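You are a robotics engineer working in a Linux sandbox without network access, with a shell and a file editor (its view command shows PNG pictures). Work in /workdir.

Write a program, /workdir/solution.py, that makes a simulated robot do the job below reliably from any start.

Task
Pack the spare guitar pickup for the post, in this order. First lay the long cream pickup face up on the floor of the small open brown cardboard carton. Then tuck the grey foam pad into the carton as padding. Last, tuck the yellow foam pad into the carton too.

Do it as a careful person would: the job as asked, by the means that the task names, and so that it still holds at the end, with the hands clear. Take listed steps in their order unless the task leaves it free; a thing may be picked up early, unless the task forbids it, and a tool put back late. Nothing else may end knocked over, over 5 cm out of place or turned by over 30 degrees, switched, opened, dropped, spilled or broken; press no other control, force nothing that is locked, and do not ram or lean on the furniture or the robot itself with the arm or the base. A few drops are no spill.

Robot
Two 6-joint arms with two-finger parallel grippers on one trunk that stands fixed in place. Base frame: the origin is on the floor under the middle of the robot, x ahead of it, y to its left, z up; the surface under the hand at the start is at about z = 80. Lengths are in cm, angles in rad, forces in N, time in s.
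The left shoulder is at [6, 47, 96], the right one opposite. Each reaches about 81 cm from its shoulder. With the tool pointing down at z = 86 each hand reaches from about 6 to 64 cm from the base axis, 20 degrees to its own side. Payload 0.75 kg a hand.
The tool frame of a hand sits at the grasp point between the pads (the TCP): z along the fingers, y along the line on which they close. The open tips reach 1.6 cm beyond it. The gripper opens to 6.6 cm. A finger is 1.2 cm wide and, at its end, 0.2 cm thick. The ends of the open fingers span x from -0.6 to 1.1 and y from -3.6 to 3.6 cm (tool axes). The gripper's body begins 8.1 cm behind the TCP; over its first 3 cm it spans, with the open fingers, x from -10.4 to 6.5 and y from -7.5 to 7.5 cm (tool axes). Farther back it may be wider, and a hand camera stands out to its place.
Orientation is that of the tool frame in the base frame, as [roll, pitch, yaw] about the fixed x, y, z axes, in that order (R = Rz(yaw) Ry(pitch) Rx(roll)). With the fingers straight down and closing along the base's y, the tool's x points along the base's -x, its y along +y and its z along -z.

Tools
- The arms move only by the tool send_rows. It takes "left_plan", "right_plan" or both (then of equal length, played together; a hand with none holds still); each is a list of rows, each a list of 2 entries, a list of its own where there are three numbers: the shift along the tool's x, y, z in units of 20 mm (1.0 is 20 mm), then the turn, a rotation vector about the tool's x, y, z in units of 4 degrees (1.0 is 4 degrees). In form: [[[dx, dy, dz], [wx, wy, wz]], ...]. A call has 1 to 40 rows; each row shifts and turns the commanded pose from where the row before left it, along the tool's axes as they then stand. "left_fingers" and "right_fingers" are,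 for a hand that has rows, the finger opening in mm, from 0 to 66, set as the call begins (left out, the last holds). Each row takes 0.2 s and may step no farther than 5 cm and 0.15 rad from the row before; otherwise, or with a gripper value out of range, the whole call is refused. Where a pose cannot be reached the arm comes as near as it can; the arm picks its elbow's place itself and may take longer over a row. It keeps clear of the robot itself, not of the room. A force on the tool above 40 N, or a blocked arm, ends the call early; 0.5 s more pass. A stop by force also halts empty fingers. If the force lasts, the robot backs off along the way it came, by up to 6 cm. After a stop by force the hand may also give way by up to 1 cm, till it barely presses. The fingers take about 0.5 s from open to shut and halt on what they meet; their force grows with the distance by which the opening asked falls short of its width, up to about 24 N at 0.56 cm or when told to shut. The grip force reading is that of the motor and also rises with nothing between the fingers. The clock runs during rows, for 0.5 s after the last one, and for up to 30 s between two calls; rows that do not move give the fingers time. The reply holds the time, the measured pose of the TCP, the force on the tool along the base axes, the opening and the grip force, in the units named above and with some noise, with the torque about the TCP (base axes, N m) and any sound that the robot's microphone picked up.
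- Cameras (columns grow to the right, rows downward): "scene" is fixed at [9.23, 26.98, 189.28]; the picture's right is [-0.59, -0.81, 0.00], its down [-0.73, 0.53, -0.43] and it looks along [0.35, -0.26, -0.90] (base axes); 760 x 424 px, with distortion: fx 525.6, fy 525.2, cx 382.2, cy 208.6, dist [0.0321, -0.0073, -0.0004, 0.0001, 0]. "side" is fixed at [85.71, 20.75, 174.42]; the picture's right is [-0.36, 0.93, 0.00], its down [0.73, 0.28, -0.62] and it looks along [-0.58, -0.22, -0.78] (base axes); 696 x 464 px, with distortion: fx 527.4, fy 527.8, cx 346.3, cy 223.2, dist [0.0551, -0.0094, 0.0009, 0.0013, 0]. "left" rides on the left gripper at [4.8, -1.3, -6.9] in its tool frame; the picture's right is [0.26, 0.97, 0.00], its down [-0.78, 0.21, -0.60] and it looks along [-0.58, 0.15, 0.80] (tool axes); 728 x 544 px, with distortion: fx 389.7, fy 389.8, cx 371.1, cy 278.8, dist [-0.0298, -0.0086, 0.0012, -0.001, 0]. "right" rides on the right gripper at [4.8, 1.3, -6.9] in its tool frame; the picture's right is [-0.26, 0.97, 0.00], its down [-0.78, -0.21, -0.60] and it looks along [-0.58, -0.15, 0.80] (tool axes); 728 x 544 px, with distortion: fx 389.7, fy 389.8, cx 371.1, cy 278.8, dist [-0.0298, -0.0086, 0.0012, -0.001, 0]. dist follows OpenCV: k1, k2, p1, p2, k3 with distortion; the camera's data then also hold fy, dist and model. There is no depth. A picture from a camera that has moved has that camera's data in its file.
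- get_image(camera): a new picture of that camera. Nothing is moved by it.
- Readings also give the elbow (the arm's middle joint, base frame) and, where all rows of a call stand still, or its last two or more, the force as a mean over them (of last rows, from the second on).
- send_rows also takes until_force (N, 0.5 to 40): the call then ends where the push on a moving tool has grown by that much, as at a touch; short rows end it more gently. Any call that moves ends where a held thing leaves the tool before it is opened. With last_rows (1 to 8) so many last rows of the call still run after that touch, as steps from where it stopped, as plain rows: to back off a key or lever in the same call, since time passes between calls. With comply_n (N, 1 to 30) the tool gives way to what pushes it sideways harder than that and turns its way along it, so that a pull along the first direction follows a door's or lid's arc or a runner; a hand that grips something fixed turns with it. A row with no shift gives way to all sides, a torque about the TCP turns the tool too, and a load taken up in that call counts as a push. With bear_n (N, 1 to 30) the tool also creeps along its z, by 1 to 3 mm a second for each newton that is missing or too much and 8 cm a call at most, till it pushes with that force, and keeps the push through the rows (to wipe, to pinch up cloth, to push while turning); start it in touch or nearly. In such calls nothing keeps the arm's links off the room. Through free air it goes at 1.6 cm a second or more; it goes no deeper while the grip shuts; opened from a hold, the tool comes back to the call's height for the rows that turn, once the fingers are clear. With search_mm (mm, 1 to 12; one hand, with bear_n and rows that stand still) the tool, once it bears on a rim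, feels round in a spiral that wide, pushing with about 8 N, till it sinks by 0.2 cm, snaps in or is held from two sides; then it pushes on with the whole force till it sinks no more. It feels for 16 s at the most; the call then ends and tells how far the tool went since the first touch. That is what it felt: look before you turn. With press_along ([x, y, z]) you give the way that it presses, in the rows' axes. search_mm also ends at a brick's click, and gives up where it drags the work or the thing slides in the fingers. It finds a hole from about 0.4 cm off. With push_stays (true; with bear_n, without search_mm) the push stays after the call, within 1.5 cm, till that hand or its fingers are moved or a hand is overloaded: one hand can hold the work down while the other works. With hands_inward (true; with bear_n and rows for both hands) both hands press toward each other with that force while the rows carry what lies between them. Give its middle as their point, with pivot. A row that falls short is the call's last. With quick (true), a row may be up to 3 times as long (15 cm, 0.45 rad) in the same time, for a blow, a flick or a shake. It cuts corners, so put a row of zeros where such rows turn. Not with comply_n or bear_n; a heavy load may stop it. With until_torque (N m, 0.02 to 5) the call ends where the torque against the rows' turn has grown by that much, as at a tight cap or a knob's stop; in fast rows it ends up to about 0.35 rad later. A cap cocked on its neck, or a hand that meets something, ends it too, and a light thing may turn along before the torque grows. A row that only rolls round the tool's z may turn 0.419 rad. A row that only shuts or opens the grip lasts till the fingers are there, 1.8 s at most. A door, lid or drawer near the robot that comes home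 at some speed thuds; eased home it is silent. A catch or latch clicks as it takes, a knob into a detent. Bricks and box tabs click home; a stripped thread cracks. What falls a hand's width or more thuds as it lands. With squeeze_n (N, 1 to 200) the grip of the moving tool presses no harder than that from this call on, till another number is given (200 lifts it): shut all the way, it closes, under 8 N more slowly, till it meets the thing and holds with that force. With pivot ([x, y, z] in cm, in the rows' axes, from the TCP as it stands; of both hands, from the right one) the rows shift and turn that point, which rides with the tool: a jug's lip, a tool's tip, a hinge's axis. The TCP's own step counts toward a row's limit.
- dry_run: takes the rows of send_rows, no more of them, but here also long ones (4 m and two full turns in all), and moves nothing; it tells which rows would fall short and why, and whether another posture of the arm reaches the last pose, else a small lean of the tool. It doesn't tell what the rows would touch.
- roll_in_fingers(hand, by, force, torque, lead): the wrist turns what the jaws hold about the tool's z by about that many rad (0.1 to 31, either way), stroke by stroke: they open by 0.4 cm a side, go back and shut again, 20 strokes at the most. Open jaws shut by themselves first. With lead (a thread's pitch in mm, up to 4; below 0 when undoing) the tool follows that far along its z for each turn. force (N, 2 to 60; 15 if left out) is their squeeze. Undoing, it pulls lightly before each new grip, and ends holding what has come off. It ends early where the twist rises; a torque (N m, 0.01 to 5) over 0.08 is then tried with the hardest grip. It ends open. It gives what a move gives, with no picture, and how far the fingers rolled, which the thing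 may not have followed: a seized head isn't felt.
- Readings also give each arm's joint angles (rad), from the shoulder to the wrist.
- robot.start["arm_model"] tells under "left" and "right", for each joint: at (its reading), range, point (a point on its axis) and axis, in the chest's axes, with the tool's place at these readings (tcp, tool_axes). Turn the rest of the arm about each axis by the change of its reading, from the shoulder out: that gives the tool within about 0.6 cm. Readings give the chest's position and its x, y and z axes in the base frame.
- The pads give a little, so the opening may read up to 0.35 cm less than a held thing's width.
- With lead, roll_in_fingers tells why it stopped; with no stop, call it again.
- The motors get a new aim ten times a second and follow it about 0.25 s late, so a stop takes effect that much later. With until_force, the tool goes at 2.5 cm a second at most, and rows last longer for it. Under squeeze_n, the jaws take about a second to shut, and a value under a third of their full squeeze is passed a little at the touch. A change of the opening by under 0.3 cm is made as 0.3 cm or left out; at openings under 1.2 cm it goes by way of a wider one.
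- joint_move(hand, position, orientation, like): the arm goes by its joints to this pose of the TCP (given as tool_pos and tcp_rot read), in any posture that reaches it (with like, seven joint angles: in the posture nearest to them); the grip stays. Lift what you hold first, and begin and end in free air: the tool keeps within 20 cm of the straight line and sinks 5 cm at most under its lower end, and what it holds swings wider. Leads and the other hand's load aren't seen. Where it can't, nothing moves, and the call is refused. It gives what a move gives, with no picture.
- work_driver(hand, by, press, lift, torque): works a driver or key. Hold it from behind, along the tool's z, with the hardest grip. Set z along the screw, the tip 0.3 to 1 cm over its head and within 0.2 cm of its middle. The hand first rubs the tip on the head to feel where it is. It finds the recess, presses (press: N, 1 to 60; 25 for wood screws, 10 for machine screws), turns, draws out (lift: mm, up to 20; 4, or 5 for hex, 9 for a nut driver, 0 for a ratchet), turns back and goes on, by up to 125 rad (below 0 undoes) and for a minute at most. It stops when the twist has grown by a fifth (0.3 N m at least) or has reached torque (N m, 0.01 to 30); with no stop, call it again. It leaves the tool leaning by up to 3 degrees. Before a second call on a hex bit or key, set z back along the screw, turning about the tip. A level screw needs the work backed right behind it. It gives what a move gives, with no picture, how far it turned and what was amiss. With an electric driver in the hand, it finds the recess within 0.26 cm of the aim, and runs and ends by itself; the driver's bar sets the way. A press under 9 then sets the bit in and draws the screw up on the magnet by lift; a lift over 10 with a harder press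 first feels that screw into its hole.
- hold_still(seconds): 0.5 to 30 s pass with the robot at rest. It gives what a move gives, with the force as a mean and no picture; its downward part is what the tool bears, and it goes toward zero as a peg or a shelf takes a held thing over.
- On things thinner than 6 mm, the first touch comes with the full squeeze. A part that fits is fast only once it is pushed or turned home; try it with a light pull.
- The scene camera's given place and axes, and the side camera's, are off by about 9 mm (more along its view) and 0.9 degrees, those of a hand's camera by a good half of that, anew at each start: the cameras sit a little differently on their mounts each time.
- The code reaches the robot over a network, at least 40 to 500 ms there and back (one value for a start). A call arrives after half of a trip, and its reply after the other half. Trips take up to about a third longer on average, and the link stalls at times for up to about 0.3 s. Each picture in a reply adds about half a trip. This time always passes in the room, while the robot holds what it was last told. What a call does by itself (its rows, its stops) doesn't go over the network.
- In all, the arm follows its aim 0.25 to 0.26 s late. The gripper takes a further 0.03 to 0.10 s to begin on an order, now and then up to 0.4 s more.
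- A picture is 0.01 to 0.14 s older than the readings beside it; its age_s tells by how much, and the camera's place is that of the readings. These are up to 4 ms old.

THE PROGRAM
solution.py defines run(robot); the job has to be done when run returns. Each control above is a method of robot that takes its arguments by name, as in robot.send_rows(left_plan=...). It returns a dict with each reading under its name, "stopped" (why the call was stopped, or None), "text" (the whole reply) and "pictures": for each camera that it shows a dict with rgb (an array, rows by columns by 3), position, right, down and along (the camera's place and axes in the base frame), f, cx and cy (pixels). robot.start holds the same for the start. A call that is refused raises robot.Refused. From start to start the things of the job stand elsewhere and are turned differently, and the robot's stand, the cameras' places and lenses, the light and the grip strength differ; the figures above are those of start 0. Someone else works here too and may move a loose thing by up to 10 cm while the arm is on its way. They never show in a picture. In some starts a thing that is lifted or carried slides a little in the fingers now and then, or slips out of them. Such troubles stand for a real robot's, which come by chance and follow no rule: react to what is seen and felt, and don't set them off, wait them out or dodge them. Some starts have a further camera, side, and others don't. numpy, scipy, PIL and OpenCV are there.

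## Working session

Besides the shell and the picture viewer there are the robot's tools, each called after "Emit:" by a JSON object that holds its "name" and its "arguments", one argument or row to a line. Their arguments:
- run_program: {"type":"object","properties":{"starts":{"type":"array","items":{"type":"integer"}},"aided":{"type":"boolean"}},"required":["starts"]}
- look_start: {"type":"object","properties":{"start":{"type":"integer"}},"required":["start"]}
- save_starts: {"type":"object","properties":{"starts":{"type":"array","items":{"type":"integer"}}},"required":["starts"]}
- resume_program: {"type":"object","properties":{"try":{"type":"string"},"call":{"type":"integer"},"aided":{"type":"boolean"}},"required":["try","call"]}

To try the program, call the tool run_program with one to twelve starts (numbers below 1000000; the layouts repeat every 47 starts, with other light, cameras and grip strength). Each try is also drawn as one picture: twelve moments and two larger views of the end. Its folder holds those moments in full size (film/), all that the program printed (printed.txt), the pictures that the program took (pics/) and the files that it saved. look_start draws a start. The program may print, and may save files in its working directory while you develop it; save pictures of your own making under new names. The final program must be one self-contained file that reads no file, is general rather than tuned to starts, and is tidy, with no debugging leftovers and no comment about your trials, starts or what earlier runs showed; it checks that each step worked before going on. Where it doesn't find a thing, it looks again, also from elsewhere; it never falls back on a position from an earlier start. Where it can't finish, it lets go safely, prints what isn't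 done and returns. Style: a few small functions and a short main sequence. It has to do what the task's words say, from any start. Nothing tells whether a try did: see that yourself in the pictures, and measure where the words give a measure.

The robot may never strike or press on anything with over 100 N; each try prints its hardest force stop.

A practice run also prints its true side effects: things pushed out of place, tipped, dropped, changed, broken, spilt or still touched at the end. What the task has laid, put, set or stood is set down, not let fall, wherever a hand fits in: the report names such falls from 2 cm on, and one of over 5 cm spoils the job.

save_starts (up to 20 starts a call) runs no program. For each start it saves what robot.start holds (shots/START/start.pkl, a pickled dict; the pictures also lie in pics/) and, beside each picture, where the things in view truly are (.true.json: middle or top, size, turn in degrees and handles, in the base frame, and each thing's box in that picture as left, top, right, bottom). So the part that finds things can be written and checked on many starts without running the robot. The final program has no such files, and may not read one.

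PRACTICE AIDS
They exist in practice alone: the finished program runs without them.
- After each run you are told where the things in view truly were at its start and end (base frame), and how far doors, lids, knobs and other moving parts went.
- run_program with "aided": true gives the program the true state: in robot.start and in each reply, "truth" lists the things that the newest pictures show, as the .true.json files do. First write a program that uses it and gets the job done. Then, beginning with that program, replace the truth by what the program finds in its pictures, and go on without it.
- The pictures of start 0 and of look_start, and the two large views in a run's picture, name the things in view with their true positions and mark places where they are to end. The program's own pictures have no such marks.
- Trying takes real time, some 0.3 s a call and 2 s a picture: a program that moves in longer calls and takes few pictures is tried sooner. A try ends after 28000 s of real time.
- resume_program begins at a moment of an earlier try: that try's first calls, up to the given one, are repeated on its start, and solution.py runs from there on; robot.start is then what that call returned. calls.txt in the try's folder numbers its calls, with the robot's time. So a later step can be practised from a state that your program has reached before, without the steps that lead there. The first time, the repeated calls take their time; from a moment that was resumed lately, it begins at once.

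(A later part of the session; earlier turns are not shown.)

```bash
cd /workdir/runs/005_start19; grep -v RESUME printed.txt | sed -E 's/ +/ /g; s/\. / /g; s/\.\]/]/g; s/\[ /[/g' | cut -c1-190 | head -120
```

```text
True [4.94 1.49 -6.6 ]
 #2 t4 r to [38.98 -21.53 92 ] err [-0.06 0.07 0.09] rot 0.5 dq [263 592 -125] lag [-3 2 -0 7 -10 -1] F [-10.7, -8.1, -0.7] o 6.6 0.0 
 #3 t6 r to [38.92 -21.46 96.09] err [-0.14 -0.01 -0.57] rot 1.0 dq [-1 -23 -84] lag [-1 -32 -7 1 1 1] F [0.0, 1.3, -9.0] o 6.6 0.1 
 #4 t8 r to [38.98 -21.53 90 ] err [0.16 -0.04 0.24] rot 0.5 dq [-5 42 122] lag [-2 6 8 6 -4 -1] F [1.6, 2.6, 6.1] o 6.6 0.0 
 see carton [41.82 -22.43 80.11] [-16.84 0.81] 1.0 1.0 droop [-1.49 -1.15 0 ]
 TRUTH carton [41.9 -22.2] -13
 #6 t10 r to [39.19 -21.58 90.39] err [-0.02 -0.05 -0.07] rot 0.3 dq [-3 -2 -0] lag [1 -32 -10 1 2 2] F [-2.2, -0.4, -10.7] o 6.6 0.0 
 #7 t12 r to [34.43 -36.36 90 ] err [0.13 0.2 0.27] rot 0.4 dq [-314 -323 438] lag [-5 -30 16 -1 -9 4] F [14.1, 5.7, 0.3] o 6.6 0.0 
 see pickup [35.1 -36.93 80.15] [-44.39 2.08] 1.0 1.0 droop [-1.49 -1.15 0 ]
 #9 t14 r to [35.1 -36.93 87.15] err [-0 0.02 0.08] rot 0.5 dq [-23 66 38] lag [-6 8 10 3 -7 3] F [2.3, 1.3, 7.1] o 6.6 0.0 
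 see pickup [35.16 -36.84 80.25] [-44.53 0.71] 1.0 0.99 droop [-1.49 -1.15 0 ]
 #11 t16 r to [35.16 -36.84 84.85] err [0.05 -0.02 0.04] rot 0.3 dq [-4 55 25] lag [-4 6 15 1 -13 1] F [1.8, 1.8, 7.3] o 6.6 0.0 
 see pickup [35.16 -36.95 80.2 ] [-44.52 1.49] 1.0 0.98 droop [-1.49 -1.15 0 ]
 #13 t18 r to [35.16 -36.95 80.7 ] err [0.06 0.01 0.05] rot 0.6 dq [-4 99 46] lag [-1 6 16 -4 -14 -4] F [3.4, 1.9, 7.2] o 3.2 0.1 
 see pickup [35.2 -37.04 80.15] [-44.56 1.17] 1.0 1.0 droop [-1.49 -1.15 0 ]
 in hand [0.27 -0.09 2.2 ]
None
 #16 t22 r to [35.2 -36.95 85.71] err [0.1 0.16 0.33] rot 0.3 dq [1 -127 -60] lag [-2 -27 -3 -2 -6 3] F [-1.2, 1.2, -10.9] o 1.68 33.0 
 in hand [0.43 -0.11 1.97] [-8.12 0.41 -0.52] 0.6083333333333333 0.9178082191780822
 #18 t25 r to [39.05 -21.6 86.87] err [-0.02 -0.14 -0.23] rot 0.5 dq [285 225 -338] lag [2 7 -12 2 6 -1] F [-12.1, -10.0, -0.8] o 1.68 32.7 
 see carton [41.83 -22.44 80.12] [-17.13 1.43] 0.38 1.0 droop [-1.49 -1.15 0 ]
 #20 t28 r to [41.48 -21.87 85.09] err [0.07 0.01 -0.27] rot 0.6 dq [-31 82 -60] lag [-5 3 -7 7 -2 -4] F [-13.7, -8.1, 1.1] o 1.68 33.4 
 #21 t29 r to [41.48 -21.87 85.09] err [0.21 0.05 -0.01] rot 0.2 dq [-5 0 -10] lag [-4 -31 -1 8 -4 -5] F [-3.5, -1.9, -8.6] o 1.68 32.9 
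 #22 t30 r to [41.48 -21.87 85.09] err [-0.15 -0.02 -0.18] rot 0.4 dq [1 -1 8] lag [3 -34 14 5 -6 -3] F [14.2, 7.5, -4.9] o 1.68 33.4 
 #23 t31 r to [41.48 -21.87 85.09] err [-0.1 -0.1 -0.16] rot 0.6 dq [0 0 -2] lag [2 -37 -2 2 -5 -1] F [3.1, 2.2, -9.1] o 1.68 32.3 
 see carton [41.82 -22.3 80.1 ] [-16.86 0.27] 0.46 1.0 droop [-1.49 -1.15 0 ]
 #25 t34 r to [41.47 -21.73 82.47] err [-0.26 -0.13 -0 ] rot 0.5 dq [4 41 30] lag [1 7 6 9 -7 -2] F [1.5, 0.1, 4.1] o 1.68 33.5 
 #26 t35 r to [41.47 -21.73 82.47] err [-0.26 -0.21 -0.26] rot 0.5 dq [-2 6 1] lag [-4 7 -10 10 -6 0] F [-12.6, -7.4, 1.7] o 1.68 32.8 
 #27 t36 r to [41.17 -21.33 81.37] err [0.06 -0.01 0.1 ] rot 0.3 dq [11 17 3] lag [3 10 5 7 -3 -0] F [2.2, 1.1, 5.1] o 1.68 33.1 
 #28 t37 r to [41.08 -21.3 80.92] err [0.15 0.02 0.31] rot 0.3 dq [2 6 -1] lag [4 14 10 8 -10 -6] F [-4.2, -3.4, 10.8] o 1.68 33.4 
 #29 t38 r to [41.08 -21.3 80.92] err [0.21 0.09 0.27] rot 0.5 dq [0 1 1] lag [6 17 14 6 -9 -5] F [5.2, 1.4, 15.3] o 1.68 32.6 
 #31 t42 r to [41 -21.18 84.63] err [0.27 0.14 0.29] rot 0.8 dq [2 -79 -41] lag [0 -34 -4 7 -3 -0] F [-0.4, -1.0, -10.5] o 2.57 0.1 
 #32 t44 r to [38.98 -21.43 90 ] err [-0.17 0.24 -0.02] rot 0.2 dq [72 -61 -102] lag [1 -34 -5 3 -2 -2] F [0.4, -1.3, -9.2] o 6.57 0.1 
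 see carton [41.51 -22.57 80.08] [-17.07 0.15] 1.0 1.0 droop [-1.78 -1.33 0 ]
 TRUTH carton [41.6 -22.3] -13 | pick [-0.93 0.91] z81.1 yaw 0 top 81.9 tilt 0
pickup in carton [-0.99 0.94 0.43]
 #34 t47 r to [40.26 -23.3 84.58] err [-0.28 -0.07 -0.55] rot 0.6 dq [-62 87 85] lag [-4 9 5 2 -3 1] F [2.2, 3.0, 6.4] o 0.0 24.7 
 #35 t49 r to [40.26 -23.3 84.58] err [0.08 -0.11 -0.12] rot 0.4 dq [-5 -4 -10] lag [2 -38 -3 -2 -3 5] F [-1.3, -0.3, -8.7] o 0.0 25.4 
 #36 t50 r to [40.26 -23.3 84.58] err [0.23 -0.17 0.13] rot 0.4 dq [2 -5 -2] lag [4 -37 9 5 -5 1] F [10.0, 5.7, -6.0] o 0.0 24.7 
 #37 t52 r to [40.26 -23.3 84.58] err [-0 0.02 -0.17] rot 0.5 dq [7 5 3] lag [1 5 10 8 -3 -4] F [2.9, 1.0, 6.8] o 0.0 25.0 
 #38 t53 r to [40.26 -23.3 81.08] err [0.03 -0.01 0.17] rot 0.2 dq [-5 58 29] lag [-2 7 14 4 -11 1] F [3.0, 2.2, 6.0] o 0.0 25.1 
 #39 t54 r to [40.26 -23.3 81.08] err [0.03 -0.04 -0.06] rot 0.2 dq [-1 4 2] lag [4 4 16 2 -12 7] F [3.5, 2.3, 6.2] o 0.0 24.9 
 #40 t57 r to [40.89 -21.25 81.08] err [0.02 -0.01 0.01] rot 0.1 dq [34 43 -79] lag [4 4 -2 3 -3 6] F [-13.3, -11.0, 1.8] o 0.0 24.6 
 #41 t58 r to [40.57 -22.28 81.28] err [-0.06 0.09 -0.05] rot 0.4 dq [-13 -28 45] lag [-4 -36 11 4 -5 -7] F [14.5, 11.1, -5.0] o 0.0 25.3 
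 #42 t60 r to [40.51 -22.19 85.23] err [0.1 -0.07 0.04] rot 0.5 dq [-4 -73 -36] lag [-0 -33 -5 -1 2 6] F [-2.5, 0.0, -10.1] o 0.0 24.3 
 #43 t62 r to [38.68 -21.53 90 ] err [-0.11 -0.13 -0.01] rot 0.2 dq [42 -100 -17] lag [4 -28 -14 0 6 -5] F [0.2, -1.0, -9.8] o 6.6 0.0 
 see carton [41.69 -22.52 80.15] [-17.36 0.23] 1.0 1.0 droop [-2.25 -1.6 0 ]
 TRUTH carton [41.6 -22.2] -13 | pick [-0.61 2.22] z81.1 yaw 0 top 81.9 tilt 0
pickup in carton [-0.86 2.24 0.48]
 #45 t64 r to [38.59 -21.66 90.4 ] err [-0.03 0.1 0.04] rot 0.2 dq [2 -4 -9] lag [1 -29 -11 0 4 -5] F [0.8, -1.3, -10.4] o 6.6 0.0 
 #46 t66 r to [28.51 -8.05 90 ] err [0.11 -0.04 0.15] rot 0.2 dq [381 123 -182] lag [6 7 -10 6 2 -5] F [-9.7, -16.4, -2.4] o 6.6 0.0 
 see grey pad [29.49 -7.91 80.01] [23.01 0.66] 1.0 1.0 droop [-2.25 -1.6 0 ]
 #48 t68 r to [29.49 -7.91 87.01] err [0.17 -0.13 -0.06] rot 0.4 dq [-17 58 18] lag [-2 3 10 10 -4 4] F [1.7, 2.9, 5.8] o 6.6 0.0 
 see grey pad [29.48 -7.81 80.06] [22.79 0.51] 1.0 1.0 droop [-2.25 -1.6 0 ]
 #50 t70 r to [29.48 -7.81 84.66] err [-0.02 0 -0.07] rot 0.4 dq [3 39 20] lag [4 -1 15 8 -10 -0] F [1.3, 2.8, 5.9] o 6.6 0.0 
 see grey pad [29.46 -7.84 80.02] [22.79 0.91] 1.0 1.0 droop [-2.25 -1.6 0 ]
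 #52 t72 r to [29.46 -7.84 81.52] err [-0.08 -0.09 0.04] rot 0.2 dq [1 40 45] lag [4 4 7 9 -5 -9] F [1.9, 3.0, 5.7] o 5.41 0.1 
 see grey pad [29.45 -7.88 80 ] [22.89 1.28] 0.95 0.79 droop [-2.25 -1.6 0 ]
 in hand [0.27 0.03 3.16]
None
 #55 t77 r to [29.39 -7.98 86.51] err [0.02 -0.04 -0.34] rot 0.7 dq [4 -69 -55] lag [-0 -37 -10 11 5 -4] F [-1.1, -1.7, -8.4] o 2.87 2.1 
 in hand [0.05 0.06 3.11] [2.1 -6 -0.01] 0.6166666666666667 0.5135135135135135
 #57 t80 r to [38.6 -21.51 88.06] err [-0.11 0.11 0.2 ] rot 0.4 dq [-374 -160 184] lag [-4 -33 8 4 -0 1] F [14.6, 11.4, -3.5] o 2.87 1.4 
 see carton [41.94 -22.37 78.93] [-17.03 0.19] 0.17 1.0 droop [-2.25 -1.6 0 ]
 #59 t82 r to [40.1 -22.33 85.09] err [-0.09 0.2 0.03] rot 0.3 dq [-36 69 9] lag [-5 5 7 6 -4 -2] F [2.2, 1.4, 6.0] o 2.87 2.6 
 #60 t83 r to [40.1 -22.33 85.09] err [-0.14 -0.1 -0.05] rot 0.5 dq [-5 -0 3] lag [-2 6 4 -0 2 0] F [-3.0, -2.3, 3.4] o 2.87 2.3 
 #61 t85 r to [40.1 -22.33 85.09] err [-0.06 0.13 0.04] rot 0.2 dq [6 1 -6] lag [1 5 -8 -0 -6 0] F [-12.6, -10.0, 0.9] o 2.87 2.6 
 #62 t86 r to [40.1 -22.33 85.09] err [0.04 0.07 -0.06] rot 0.4 dq [0 -0 3] lag [-5 5 6 5 -1 -7] F [3.8, 2.7, 5.8] o 2.87 2.1 
 see carton [41.65 -22.42 80.16] [-17.5 0.97] 0.52 1.0 droop [-2.25 -1.6 0 ]
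 #64 t87 r to [39.8 -22.36 84.52] err [0.03 0.03 0.19] rot 0.4 dq [-1 0 12] lag [-4 6 11 6 -9 -4] F [3.0, 1.8, 6.4] o 2.87 1.9 
 #65 t89 r to [39.8 -22.36 84.52] err [0.03 0 -0.06] rot 0.4 dq [2 1 7] lag [-0 6 9 4 -4 -8] F [3.4, 1.8, 5.6] o 2.87 2.5 
 #66 t90 r to [39.11 -22.57 83.92] err [0.08 0 0.23] rot 0.2 dq [2 -12 32] lag [2 -33 13 4 -9 -3] F [16.2, 9.6, -4.0] o 2.87 2.6 
 #67 t91 r to [39.11 -22.57 83.92] err [0 0 -0.07] rot 0.2 dq [1 5 3] lag [3 4 13 1 -8 -2] F [1.7, 1.3, 5.9] o 2.87 2.0 
 #68 t93 r to [39.11 -22.57 82.42] err [-0.04 -0.08 0.02] rot 0.2 dq [-0 23 18] lag [4 7 10 0 -8 -3] F [2.1, 0.8, 5.8] o 2.87 2.7 
 #72 t98 r to [39.05 -22.54 86.38] err [0.01 0.09 0.05] rot 0.4 dq [4 -68 -47] lag [-0 -34 -4 4 -1 -4] F [-0.6, -1.2, -10.6] o 4.16 0.0 
 #73 t99 r to [38.58 -21.73 90 ] err [-0.09 0.1 0.03] rot 0.1 dq [23 -46 -61] lag [2 -34 -3 3 -2 -7] F [-0.2, -0.6, -9.5] o 6.57 0.3 
 see carton [41.24 -22.98 80.13] [-17.78 0.11] 1.0 1.0 droop [-1.99 -1.53 0 ]
 TRUTH carton [41.2 -22.7] -14 | pick [-0.65 2.21] z81.1 yaw -0 top 81.9 tilt 0 | grey [-2.21 -0.65] z81.8 yaw -0 top 83.2 tilt 
 #75 t101 r to [38.48 -21.62 90.4 ] err [0.06 0.05 -0.07] rot 0.1 dq [0 0 -11] lag [1 -39 1 4 -4 -7] F [0.0, -0.9, -10.1] o 6.57 0.0 
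 #76 t104 r to [28.7 -45.48 90 ] err [0.03 0.21 0.46] rot 1.6 dq [-610 -595 714] lag [-8 -11 3 -4 1 -5] F [13.4, 2.2, 0.7] o 6.57 0.0 
 see yellow pad [29.53 -46.06 80.05] [-140.29 1.87] 1.0 1.0 droop [-1.99 -1.53 0 ]
 #78 t106 r to [29.53 -46.06 87.05] err [-0.01 0.17 0.05] rot 0.7 dq [-31 114 27] lag [-3 11 7 -9 -5 7] F [1.0, 1.0, 7.5] o 6.57 0.0 
 see yellow pad [29.54 -46.07 79.98] [-140.5 1.17] 1.0 1.0 droop [-1.99 -1.53 0 ]
 #80 t108 r to [29.54 -46.07 84.58] err [0.02 0.04 0.07] rot 0.3 dq [-1 68 34] lag [4 13 8 -14 -8 13] F [2.1, -0.9, 8.1] o 6.57 0.1 
 see yellow pad [29.5 -46.12 80.04] [-140.75 1.49] 1.0 1.0 droop [-1.99 -1.53 0 ]
 #82 t110 r to [29.5 -46.12 81.54] err [-0.06 0.1 0.04] rot 0.3 dq [6 94 39] lag [-1 13 10 -12 -13 10] F [2.5, 0.1, 8.2] o 6.57 0.1 
 see yellow pad [29.42 -46.15 79.98] [-140.9 0.79] 0.92 1.0 droop [-1.99 -1.53 0 ]
 in hand [0.25 -0.09 3.19]
None
 #85 t114 r to [29.49 -46.04 86.49] err [-0.07 -0.24 0.25] rot 1.0 dq [-3 -164 -59] lag [-2 -21 -6 -5 -2 1] F [0.3, 0.1, -11.5] o 3.63 1.6 
 in hand [0.25 0.28 3.25] [0.82 -1.01 -0.65] 0.6416666666666667 0.7792207792207793
 #87 t118 r to [38.21 -21.95 88.09] err [-0.19 0.09 -0.26] rot 0.3 dq [641 499 -691] lag [-1 10 -10 5 2 -10] F [-12.8, -10.6, -1.0] o 3.63 2.9 
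 see carton [41.24 -23.07 80.13] [-17.95 0.16] 0.48 1.0 droop [-1.99 -1.53 0 ]
 #89 t121 r to [43.89 -24.34 86.33] err [0.05 -0.06 -0.44] rot 0.6 dq [-129 134 -144] lag [1 0 -1 1 -3 -1] F [-7.9, -3.7, 1.4] o 3.63 3.0 
 #90 t122 r to [43.89 -24.34 86.33] err [-0.01 0.04 -0.65] rot 0.4 dq [6 1 6] lag [2 -35 8 -2 -4 -1] F [16.9, 8.5, -2.5] o 3.63 3.0 
 #91 t123 r to [43.89 -24.34 86.33] err [-0.14 -0.01 -0.08] rot 0.4 dq [-0 -12 -1] lag [-1 -36 -2 4 -7 -3] F [-1.1, -0.9, -9.6] o 3.63 2.6 
 #92 t124 r to [43.89 -24.34 86.33] err [0.04 0.16 0.22] rot 0.4 dq [-1 -5 -3] lag [-2 -33 1 -0 -5 -1] F [10.0, 6.1, -3.5] o 3.63 2.6 
 see carton [41.38 -22.63 80.05] [-17.66 0.3 ] 0.28 1.0 droop [-1.99 -1.53 0 ]
 #94 t126 r to [44.04 -23.89 84.54] err [0.05 -0.04 0.21] rot 0.2 dq [6 37 4] lag [2 4 10 0 -8 -2] F [2.5, 1.3, 6.2] o 3.63 1.8 
 #95 t128 r to [44.04 -23.89 84.54] err [0.04 0.07 0.01] rot 0.5 dq [2 1 6] lag [0 7 5 7 1 -2] F [4.0, 0.9, 6.6] o 3.63 2.7 
 #96 t129 r to [44.11 -24.33 84.04] err [-0.13 0.23 -0.02] rot 0.5 dq [-8 7 10] lag [-5 7 5 0 2 -7] F [1.1, 1.3, 4.8] o 3.63 2.7 
 #97 t130 r to [44.11 -24.33 84.04] err [-0.02 -0.04 -0.17] rot 0.2 dq [-4 3 0] lag [-4 4 4 -1 -6 -5] F [-4.5, -1.8, 3.6] o 3.63 2.2 
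 #98 t132 r to [44.11 -24.33 82.24] err [0.09 -0.11 0.17] rot 0.2 dq [-3 26 11] lag [-1 8 10 -1 -7 0] F [3.5, 3.4, 9.0] o 3.63 1.9 
 #99 t133 r to [44.11 -24.33 82.24] err [0.03 -0.05 -0 ] rot 0.3 dq [1 4 1] lag [4 5 15 -2 -13 3] F [-0.4, 0.3, 6.5] o 3.63 1.2 
 #103 t137 r to [44.11 -24.21 86.22] err [0.04 -0.03 -0.19] rot 0.5 dq [-0 -55 -50] lag [1 -41 5 2 -12 -2] F [5.6, 3.0, -8.0] o 4.95 0.1 
 #104 t140 r to [38.19 -22.37 90 ] err [0.1 0.15 0.2 ] rot 0.9 dq [114 -186 141] lag [2 -34 12 2 -1 1] F [16.0, 10.1, -4.2] o 4.98 0.1 
 see carton [36.76 -23.23 84.75] [-7.71 4.18] 0.71 0.36 droop [3.83 5.92 0 ]
 TRUTH carton [35.3 -21.4] -10 | pick [-0.71 2.31] z89.3 yaw -1 top 90.2 tilt 4 | grey [-2.38 -0.93] z89.7 yaw -0 top 91.2 tilt | yell [3.23 -0.45] z90.0 yaw 91 top 91.5 tilt 
```

```bash
cd /workdir/dev; wc -l *.py; cat vis.py
```

```text
  127 arm.py
   27 col.py
   37 dbg.py
   32 e1.py
   22 e2.py
   62 e3.py
   62 fing.py
    8 geo.py
   38 kin.py
   32 lib0.py
   11 mont.py
   26 t1.py
   15 t2.py
   30 t3.py
  206 vis.py
   51 xlib.py
  786 total
from collections import namedtuple

import cv2
import numpy as np
from scipy.ndimage import map_coordinates
from scipy.optimize import least_squares
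from scipy.spatial.transform import Rotation

BENCH = 80.0
UP = np.array([0.0, 0.0, 1.0])

# mix: RGB weights under which the thing stands out; solid: its sides stand out too, not only its top.
Shape = namedtuple("Shape", "name length width height radius foot mix gamma solid")
CARTON = Shape("carton", 11.2, 7.2, 3.6, 1.0, 0.0, (1.5, 0, -1.5), 1.0, True)
PICKUP = Shape("pickup", 7.05, 1.84, 1.45, 0.91, 0.2, (0, 0, 1), 1.0, False)
GREY = Shape("grey pad", 5.97, 3.97, 2.8, 0.2, 0.1, (0, 0, 1), 1.0, False)
YELLOW = Shape("yellow pad", 5.04, 4.04, 2.8, 0.2, 0.1, (-1, 2.5, -1), 0.1, True)


# ---------------------------------------------------------------- geometry

def pose(at=(0, 0, 0), axes=None):
    T = np.eye(4)
    T[:3, 3] = at
    if axes is not None:
        T[:3, :3] = axes
    return T


def turn(vector):
    return Rotation.from_rotvec(vector).as_matrix()


def turn_of(R):
    return Rotation.from_matrix(R[:3, :3]).as_rotvec()


def flat(at, yaw):
    return pose(at, turn(UP * yaw))


def yaw_of(T):
    return np.arctan2(T[1, 0], T[0, 0])


def tilt_of(T):
    return np.arccos(np.clip(T[2, 2], -1, 1))


def carry(T, points):
    return np.asarray(points, float) @ T[:3, :3].T + T[:3, 3]


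def inv(T):
    return np.linalg.inv(T)


def length(v):
    return float(np.linalg.norm(v))


def nudged(T, x):
    """T shifted and turned, both in its own axes."""
    return T @ pose(x[:3], turn(x[3:]))


def outline(shape, count=120):
    """Evenly spaced points on the foot of a shape and their outward normals."""
    a = np.linspace(0, 2 * np.pi, 64, endpoint=False) + np.pi / 64
    normal = np.c_[np.cos(a), np.sin(a)]
    ring = np.sign(normal) * (np.array([shape.length, shape.width]) / 2 - shape.radius) + shape.radius * normal
    ring = np.vstack([ring, ring[:1]])
    run = np.r_[0, np.cumsum(np.linalg.norm(np.diff(ring, axis=0), axis=1))]
    s = (np.arange(count) + 0.5) * run[-1] / count
    side = np.diff(ring, axis=0)[np.searchsorted(run, s) - 1]
    side /= np.linalg.norm(side, axis=1)[:, None]
    zero = np.zeros(count)
    return np.c_[np.interp(s, run, ring[:, 0]), np.interp(s, run, ring[:, 1]), zero], np.c_[side[:, 1], -side[:, 0], zero]


# ---------------------------------------------------------------- pictures

class View:
    """A picture, its camera's pose and the pixels that hide what lies behind them."""

    def __init__(self, picture, place=None):
        self.lens = picture
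        self.place = place
        if place is None:
            axes = np.array([picture["right"], picture["down"], picture["along"]]).T
            self.place = pose(picture["position"], Rotation.from_matrix(axes).as_matrix())
        self.rgb = cv2.GaussianBlur(picture["rgb"].astype(np.float32), (0, 0), 0.8)
        self.hidden = np.zeros(self.rgb.shape[:2], np.uint8)

    def project(self, points, place=None):
        place = self.place if place is None else place
        q = (points - place[:3, 3]) @ place[:3, :3]
        depth = np.maximum(q[..., 2], 0.3)
        x, y = q[..., 0] / depth, q[..., 1] / depth
        k1, k2, p1, p2, k3 = self.lens.get("dist", [0] * 5)
        r = np.minimum(x * x + y * y, 2.0)
        gain = 1 + r * (k1 + r * (k2 + r * k3))
        u = x * gain + 2 * p1 * x * y + p2 * (r + 2 * x * x)
        v = y * gain + 2 * p2 * x * y + p1 * (r + 2 * y * y)
        f = self.lens["f"]
        return np.stack([f * u + self.lens["cx"], self.lens.get("fy", f) * v + self.lens["cy"]], -1)

    def shows(self, pixels):
        return sample(self.hidden, pixels, order=0, mode="constant", cval=1) == 0

    def hide(self, points, margin):
        hull = cv2.convexHull(self.project(points).clip(-9000, 9000).astype(np.int32))
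        cv2.fillConvexPoly(self.hidden, hull, 1)
        cv2.polylines(self.hidden, [hull], True, 1, 2 * margin)

    def bench_colour(self):
        pixels = self.rgb[::6, ::6][self.hidden[::6, ::6] == 0] + 1
        plain = pixels[(pixels.max(1) < 1.3 * pixels.min(1)) & (abs(pixels[:, 1] - 120) < 60)]
        return np.median(plain, 0) if len(plain) > 50 else np.full(3, 115.0)

    def contrast(self, shape):
        return ((self.rgb / self.bench_colour() + 0.05) ** shape.gamma / shape.gamma @ shape.mix).astype(np.float32)


def sample(image, pixels, order=1, mode="nearest", cval=0):
    return map_coordinates(image, [pixels[..., 1], pixels[..., 0]], order=order, mode=mode, cval=cval)


def find_edges(view, image, pixels, ahead, outside, reach):
    """Along each normal, the nearby place where the image falls most steeply outward."""
    normal = (ahead - pixels)[:, ::-1] * [1, -1]
    normal *= np.sign(((outside - pixels) * normal).sum(1))[:, None]
    normal /= np.linalg.norm(normal, axis=1)[:, None] + 1e-12
    steps = np.arange(-reach - 1.5, reach + 1.6, 0.5)
    line = pixels[:, None] + normal[:, None] * steps[:, None]
    values, seen = sample(image, line), view.shows(line)
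    fall = (values[:, :-6] - values[:, 6:]) * (seen[:, :-6] & seen[:, 6:])
    best = (fall * (1 - 0.5 * (steps[3:-3] / reach) ** 2)).argmax(1)
    seen = view.shows(pixels + 2 * normal) & view.shows(pixels - 2 * normal)
    return pixels + normal * steps[3:-3][best][:, None], normal, seen, fall[np.arange(len(best)), best]


def fit_shape(view, shape, guess, lean=0.08, shift=3.0, reaches=(30, 20, 12, 7, 4)):
    """Moves a shape from a guess onto its edges: the pose, the share of it in view and of that found."""
    image, x = view.contrast(shape), np.zeros(6)
    spread = np.array([shift, shift, shift, lean, lean, 0.5])
    ring, normal = outline(shape)
    for reach in reaches:
        T = nudged(guess, x)
        facing = ((carry(inv(T), view.place[:3, 3]) - ring) * normal).sum(1) > 0
        levels = [ring + UP * shape.height, ring + UP * np.where(facing, shape.foot, shape.height)[:, None]]
        points, other = levels[::-1] if shape.solid else levels
        pixels = [view.project(carry(T, points + 0.01 * d)) for d in (0, np.cross(UP, normal), normal)]
        edges, across, seen, fall = find_edges(view, image, *pixels, reach)

        def off(T, points):
            return ((view.project(carry(T, points)) - edges) * across).sum(1)

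        def misses(x):
            return np.r_[0.6 * off(nudged(guess, x), points)[seen & (fall > 0.1)], x / spread]

        if reach < 10:
            points = np.where((abs(off(T, other)) < abs(off(T, points)))[:, None], other, points)
        x = least_squares(misses, x, loss="cauchy", f_scale=max(1.0, reach / 6), max_nfev=15).x
    global DBG; DBG=(edges,across,seen & (fall > 0.1),points)
    return nudged(guess, x), seen.mean(), (abs(misses(x)[:-6]) < 1.3).sum() / max(seen.sum(), 1)


# ---------------------------------------------------------------- fingers

# Corners of the +y finger of a shut gripper, in tool axes: outer ridge, tip and far inner edge.
FINGER_EDGES = np.array([[[1.467, 1.463, -1.4], [0.835, 0.229, 1.6]],
                         [[0.835, 0.05, 1.6], [-0.154, 0.05, 1.6]],
                         [[-0.154, 0.044, 1.6], [-1.747, 0.472, -3.0]]])
FINGER_BODY = np.array([[0.835, 0.0, 1.6], [0.835, 0.23, 1.6], [-0.154, 0.0, 1.6], [-0.154, 0.23, 1.6],
                        [2.2, 0.6, -4.8], [2.2, 2.9, -4.8], [-2.4, 0.6, -4.8], [-2.4, 2.9, -4.8]])


def finger(points, opening, sign):
    return (points + [0, opening / 2, 0]) * [1, sign, 1]


def fit_mount(view, opening):
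    """The hand camera's true place in the tool frame, from the outline of the open fingers."""
    t = np.linspace(0.1, 0.9, 12)[:, None, None]
    a, b = FINGER_EDGES[:, 0], FINGER_EDGES[:, 1]
    along, inner = (a + (b - a) * t).reshape(-1, 3), np.array([0.2, 0.5, -0.5])
    points = np.vstack([finger(along, opening, s) for s in (1, -1)])
    ahead = np.vstack([finger((a + (b - a) * (t + 0.001)).reshape(-1, 3), opening, s) for s in (1, -1)])
    outside = np.vstack([finger(along + 0.01 * (along - inner), opening, s) for s in (1, -1)])
    image = -np.log(view.rgb.max(2).clip(25, 110))
    normal = find_edges(view, image, *[view.project(p) for p in (points, ahead, outside)], 4)[1]
    shifts = np.stack(np.meshgrid(*[np.arange(-2, 2.01, 0.125)] * 3), -1).reshape(-1, 3)
    pixels, soft = view.project(points - shifts[:, None]), cv2.GaussianBlur(image, (0, 0), 3)
    score = (sample(soft, pixels - 7 * normal) - sample(soft, pixels + 7 * normal)).clip(-0.5, 0.5).mean(1)
    guess, x = pose(shifts[score.argmax()]) @ view.place, np.zeros(6)
    for reach in (16, 10, 6, 4):
        pixels = [view.project(p, nudged(guess, x)) for p in (points, ahead, outside)]
        edges, across, seen, fall = find_edges(view, image, *pixels, reach)

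        def misses(x):
            miss = ((view.project(points, nudged(guess, x)) - edges) * across).sum(1)
            return np.r_[miss[seen & (fall > 0.12)], x[3:] / 0.01]

        x = least_squares(misses, x, loss="soft_l1").x
    return nudged(guess, x), (abs(misses(x)[:-3]) < 1).sum() / len(points)
```

```bash
cd /workdir/dev; cat kin.py arm.py dbg.py e3.py
```

```text
# ---------------------------------------------------------------- arms

DOWN = np.diag([-1.0, 1.0, -1.0])
JOINTS = [0, 1, 3, 4, 5, 6]


class Chain:
    """Forward and inverse kinematics of one arm."""

    def __init__(self, start, side):
        model = start["arm_model"][side]
        chest = pose(start["chest position"], np.array(start["chest axes"]).T)
        self.at, self.range, points, axes = (np.array(model[k])[JOINTS] for k in ("at", "range", "point", "axis"))
        self.points, self.axes = carry(chest, points), axes @ chest[:3, :3].T
        self.axes /= np.linalg.norm(self.axes, axis=1)[:, None]
        self.tool = chest @ pose(model["tcp"], Rotation.from_matrix(np.array(model["tool_axes"]).T).as_matrix())
        self.shoulder = self.points[1]

    def forward(self, q):
        T, points, axes = np.eye(4), [], []
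        for point, axis, R in zip(self.points, self.axes, turn(self.axes * (q - self.at)[:, None])):
            points.append(carry(T, point))
            axes.append(T[:3, :3] @ axis)
            T = T @ pose(point - R @ point, R)
        T = T @ self.tool
        return T, np.c_[np.cross(axes, T[:3, 3] - points), axes].T

    def inverse(self, goal, q):
        for _ in range(40):
            T, J = self.forward(q)
            miss = np.r_[goal[:3, 3] - T[:3, 3], turn_of(goal[:3, :3] @ T[:3, :3].T)]
            if length(miss * [1, 1, 1, 20, 20, 20]) < 0.002:
                break
            step = np.linalg.solve(J.T @ J + 1e-3 * np.eye(6), J.T @ miss)
            q = q + step / max(1.0, abs(step).max() / 0.3)
        return q


TIP = np.array([0.34, 0.0, 1.6])
WIDE = 6.6
STILL = [[0, 0, 0], [0, 0, 0]]


def hand(frame, tips, pitch=0.0, roll=0.0, spin=0.0):
    """Tool pose with the fingertips at a point of a frame, leaning to the camera's side and to the frame's y."""
    axes = turn([-roll, 0, 0]) @ turn(UP * spin) @ turn([0, -pitch, 0]) @ DOWN
    return frame @ pose(tips, axes) @ pose(-TIP)


def raised(T, rise):
    return pose(UP * rise) @ T


def levelled(T):
    return flat(T[:3, 3], yaw_of(T))


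class Arm:
    """One arm, steered by its readings and by what its camera shows."""

    def __init__(self, robot, side):
        self.robot, self.side = robot, side
        self.chain = Chain(robot.start, side)
        self.joints = self.chain.at
        self.droop = np.zeros(3)
        self.lag = np.array([[-3, -20, -5, -3, -3, -3], [3, 3, 5, 3, 3, 3]]) / 1000
        self.read(robot.start)
        self.command = self.reading
        self.mount = inv(self.reading) @ View(robot.start["pictures"][side]).place

    def read(self, reply):
        axes = Rotation.from_euler("xyz", reply[self.side + "_tcp_rot"]).as_matrix()
        self.reading = pose(reply[self.side + "_tool_pos"], axes)
        self.joints = self.chain.inverse(self.reading, np.array(reply[self.side + "_joint angles"])[JOINTS])
        self.opening = reply[self.side + "_opening"]
        self.grip = reply[self.side + "_gripper_force"]

    def bearing(self, T):
        d = T[:3, 3] - self.chain.shoulder
        return np.arctan2(d[1], d[0])

    def bend(self, T):
        """The turn from the orientation read to the true one, which swings round with the waist."""
        return turn(turn(UP * self.bearing(T)) @ self.droop)

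    @property
    def at(self):
        return pose(self.reading[:3, 3], self.bend(self.reading) @ self.reading[:3, :3])

    def split(self, T):
        """An orientation as a lean and a yaw, the yaw within the wrist's range about the arm's bearing."""
        axis = np.cross(-UP, T[:3, 2])
        lean = axis * np.arccos(np.clip(-T[2, 2], -1, 1)) / max(length(axis), 1e-9)
        yaw = yaw_of(turn(-lean) @ T[:3, :3] @ DOWN) - self.bearing(T)
        return np.r_[lean, (yaw + np.pi) % (2 * np.pi) - np.pi + self.bearing(T)]

    def between(self, A, B, share):
        x = self.split(A) * (1 - share) + self.split(B) * share
        return pose(A[:3, 3] * (1 - share) + B[:3, 3] * share, turn(x[:3]) @ turn(UP * x[3]) @ DOWN)

    def send(self, command, speed, opening=None, rest=1, **options):
        """Runs the commanded pose along a line; returns why the robot stopped, if it did."""
        sweep = length(self.split(command) - self.split(self.command))
        count = int(max(length(command[:3, 3] - self.command[:3, 3]) / (0.2 * speed), sweep / 0.11)) + 1
        path = [self.between(self.command, command, k / count) for k in range(count + 1)] + [command] * rest
        if opening is not None:
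            options[self.side + "_fingers"] = float(np.clip(10 * opening, 0, 66))
        for first in range(0, len(path) - 1, 40):
            part = path[first:first + 41]
            steps = [inv(a) @ b for a, b in zip(part, part[1:])]
            rows = [[(s[:3, 3] / 2).tolist(), (np.degrees(turn_of(s)) / 4).tolist()] for s in steps]
            reply = self.robot.send_rows(**{self.side + "_plan": rows}, **options)
            self.read(reply)
            self.command = self.reading if reply["stopped"] else part[-1]
            if reply["stopped"]:
                return reply["stopped"]

    def move(self, goal, speed=6.0, free=True, **options):
        """Goes to a pose, leading each joint by the lag that friction gave it in that direction before."""
        goal = pose(goal[:3, 3], self.bend(goal).T @ goal[:3, :3])
        near = length(goal[:3, 3] - self.reading[:3, 3]) < 9 and length(self.split(goal) - self.split(self.reading)) < 0.4
        before = self.joints
        for share in () if near else (0.3, 0.6, 0.9):
            before = self.chain.inverse(self.between(self.reading, goal, share), before)
        target = self.chain.inverse(goal, before)
        way, moving = (target > before).astype(int), abs(target - before) > 0.001
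        held = self.chain.inverse(self.command, self.joints) - self.joints
        aim = target + np.where(moving, self.lag[way, range(6)], held)
        stopped = self.send(self.chain.forward(aim)[0], speed, **options)
        if near and free and not stopped:
            self.lag[way[moving], np.flatnonzero(moving)] = (aim - self.joints)[moving].clip(-0.08, 0.08)
        return stopped

    def miss(self, goal):
        return length(carry(goal, TIP) - carry(self.at, TIP)) + 3 * length(turn_of(inv(goal) @ self.at))

    def settle(self, goal, tolerance=0.15, tries=4, **options):
        for _ in range(tries):
            stopped = self.move(goal, **options)
            if stopped or self.miss(goal) < tolerance:
                return stopped

    def fingers(self, opening):
        return self.send(self.command, 1.0, opening, rest=2)

    def look(self):
        view = View(self.robot.get_image(camera=self.side)["pictures"][self.side], self.at @ self.mount)
        for sign in (1, -1):
            view.hide(carry(self.at, finger(FINGER_BODY, self.opening, sign)), 4)
        return view

    def calibrate(self):
        picture = self.robot.get_image(camera=self.side)["pictures"][self.side]
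        mount, found = fit_mount(View(picture, self.mount), self.opening)
        if found > 0.7:
            self.mount = mount
        return found > 0.7

    def level(self, T, trust):
        """Corrects the hand's lean by a thing that lies flat; returns that thing's pose as then seen."""
        in_hand = inv(self.at) @ T
        self.droop = self.droop + trust * turn(-UP * self.bearing(self.reading)) @ np.cross(T[:3, 2], UP)
        return self.at @ in_hand


import pickle as _pk, time as _tm
np.set_printoptions(precision=2, suppress=True, linewidth=200)
LOG=[]; TRUTH={}
NM={CARTON.name:'open screw carton',PICKUP.name:'cream spare pickup',GREY.name:'grey foam cleaning pad',YELLOW.name:'yellow foam wax applicator'}
def tpose(shape):
    t=TRUTH[NM[shape.name]]
    if 'corners' in t:
        c=np.array(t['corners']); a=c[1]-c[0]+c[2]-c[3]; b=c[2]-c[1]+c[3]-c[0]
        if length(a)<length(b): a=b
        y=np.arctan2(a[1],a[0])
    else: y=np.radians(t['yaw'])
    return flat([*t['centre'][:2],80],(y+np.pi/2)%np.pi-np.pi/2)
def report():
    C=tpose(CARTON); o='   TRUTH carton %s %.0f'%(C[:2,3],np.degrees(yaw_of(C)))
    for sh in (PICKUP,GREY,YELLOW):
        if NM[sh.name] not in TRUTH: continue
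        t=TRUTH[NM[sh.name]]; r=inv(C)@tpose(sh)
        if length(r[:2,3])<9: o+=' | %s %s z%.1f yaw %.0f top %s tilt %s'%(sh.name[:4],r[:2,3],t['centre'][2],np.degrees(yaw_of(r)),t.get('top_z') or t['foot_top_z'][1],t.get('tilt',''))
    print(o)
class Spy:
    def __init__(s,robot):
        s.r=robot; s.start=robot.start; s.Refused=robot.Refused; s.clock=0; s.n=0; s.note(robot.start)
    def note(s,r):
        s.clock=r.get('clock',s.clock); s.last=r if 'clock' in r else s.last
        for t in r.get('truth',[]): TRUTH[t['name']]=t
        return r
    def __getattr__(s,k):
        def f(**kw): s.n+=1; return s.note(getattr(s.r,k)(**kw))
        return f
_move=Arm.move
def _m(self,goal,*a,**kw):
    q0=self.joints; st=_move(self,goal,*a,**kw)
    print(' #%d t%.0f %s to'%(self.robot.n,self.robot.clock,self.side[0]),carry(goal,TIP),'err',carry(self.at,TIP)-carry(goal,TIP),'rot %.1f'%np.degrees(length(turn_of(inv(goal)@self.at))),'dq',((self.joints-q0)*1000).round()[:3],'lag',((self.chain.inverse(self.command,self.joints)-self.joints)*1000).round(),'F',self.robot.last[self.side+'_ft_force'],'o',self.opening,self.grip,st or '')
    return st
Arm.move=_m
def track(arm,shape,guess,trust=0.,held=None,**kw):
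    v=arm.look()
    if held is not None:
        sh,H=held; ring=outline(sh._replace(length=sh.length+(1.4 if sh is PICKUP else .4)),24)[0]; v.hide(carry(arm.at@H,np.vstack([ring,ring+UP*sh.height])),8)
    T,seen,found=fit_shape(v,shape,guess,**kw)
    T=arm.level(T,trust)
    print('   see',shape.name,T[:3,3],np.degrees([yaw_of(T),tilt_of(T)]),round(seen,2),round(found,2),'droop',np.degrees(arm.droop))
    return levelled(T),v
BIG=(60,40,30,20,12,7,4)
def pick(a,sh,spin,tips,o1,o2,x=0):
    T=tpose(sh)@flat([0,0,0],spin)
    if abs(a.split(hand(T,[0,0,0]))[3]-a.bearing(T))>np.pi/2: T=T@flat([0,0,0],np.pi)
    a.move(raised(a.at,92-a.at[2,3]),15); a.move(hand(T,[-1,0,10]),15,opening=WIDE)
    T=track(a,sh,T@flat([0,0,0],-spin),0.,reaches=BIG)[0]@flat([0,0,0],spin)
    a.move(hand(T,[x,0,7]))
    T=track(a,sh,T@flat([0,0,0],-spin),0.,lean=.02)[0]@flat([0,0,0],spin)
    a.settle(hand(T,[x,0,4.6]))
    T=track(a,sh,T@flat([0,0,0],-spin),0.,lean=.02)[0]@flat([0,0,0],spin)
    a.settle(hand(T,[x,0,tips]),opening=o1)
    T=track(a,sh,T@flat([0,0,0],-spin),0.,lean=.02)[0]
    H=inv(a.at)@T; print('   in hand',H[:3,3])
    print(a.fingers(o2)); a.settle(raised(a.at,5),.5)
    v=a.look(); T,seen,found=fit_shape(v,sh,a.at@H,lean=.2); H2=inv(a.at)@T; print('   in hand',H2[:3,3],np.degrees(turn_of(inv(H)@H2)),seen,found)
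    if sh is PICKUP: H=H2
    H[1,3]=0
    return H
def carton(a,sh,H,slot):
    C=tpose(CARTON)
    a.move(C@flat([-3,0,6.5],yaw_of(slot))@inv(H),12)
    C=track(a,CARTON,C,0.,held=(sh,H),reaches=BIG,lean=.02)[0]
    a.settle(C@raised(slot,4.2)@inv(H))
    C=track(a,CARTON,C,0.,held=(sh,H),lean=.02,shift=.3)[0]
    return C
def survey(a):
    C=tpose(CARTON); a.move(raised(a.at,4),opening=None); a.move(hand(C,[-3,0,10]),opening=WIDE)
    C,v=track(a,CARTON,C,.7,reaches=BIG); report(); return C,v
def run(robot):
    robot=Spy(robot); a=Arm(robot,'right'); print(a.calibrate(),a.mount[:3,3])
    C=tpose(CARTON); a.move(hand(C,[-3,0,12]),15); survey(a)
    H=pick(a,PICKUP,0,.5,3.2,0)
    if H[0,0]>0: H=H@flat([0,0,0],np.pi)
    C=carton(a,PICKUP,H,flat([-.6,.5,.4],0))
    for s in ([-.6,.5,2],[-1.0,.8,.9],[-1.1,.8,.45]): a.settle(C@flat(s,0)@inv(H),tries=2)
    a.fingers(2.6); C,v=survey(a)
    P=fit_shape(v,PICKUP,C@flat([-1,.8,.4],0),lean=.02)[0]; p=(inv(C)@P)[:3,3]; print('pickup in carton',p)
    a.settle(hand(C,[p[0],p[1]-2.0,4.5]),opening=0)
    a.settle(hand(C,[p[0],p[1]-2.0,1.0]),tries=2)
    a.move(hand(C,[p[0],2.25-.92-.55+.3,1.0]),2,free=False)
    a.move(hand(C,[p[0],0,1.2]))
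    C,v=survey(a)
    P=fit_shape(v,PICKUP,C@flat([-1,2.2,.4],0),lean=.02)[0]; print('pickup in carton',(inv(C)@P)[:3,3])
    H=pick(a,GREY,0,1.5,5.4,3.0)
    if H[0,0]>0: H=H@flat([0,0,0],np.pi)
    C=carton(a,GREY,H,flat([-1.7,-.5,.4],0))
    for s in ([-1.7,-.5,2.8],[-2.3,-.9,2.2],[-2.3,-.9,.7]): a.settle(C@flat(s,0)@inv(H),tries=2)
    a.look(); a.fingers(4.2); a.look(); C,v=survey(a)
    H=pick(a,YELLOW,np.pi/2,1.5,6.4,3.6)
    if H[1,0]<0: H=H@flat([0,0,0],np.pi)
    C=carton(a,YELLOW,H,flat([3.0,-.4,.4],np.pi/2))
    print('RESUME',robot.n,'C=np.array(',C.round(4).tolist(),');H=np.array(',H.round(4).tolist(),');a.command=np.array(',a.command.round(5).tolist(),');a.lag=np.array(',a.lag.round(4).tolist(),');a.droop=np.array(',a.droop.round(4).tolist(),');a.mount=np.array(',a.mount.round(4).tolist(),')')
    for s in ([3.0,-.4,2.9],[3.2,-.8,2.4],[3.2,-.8,.6]): a.settle(C@flat(s,np.pi/2)@inv(H),tries=2)
    a.look(); a.fingers(5.2); a.look(); C,v=survey(a)
```

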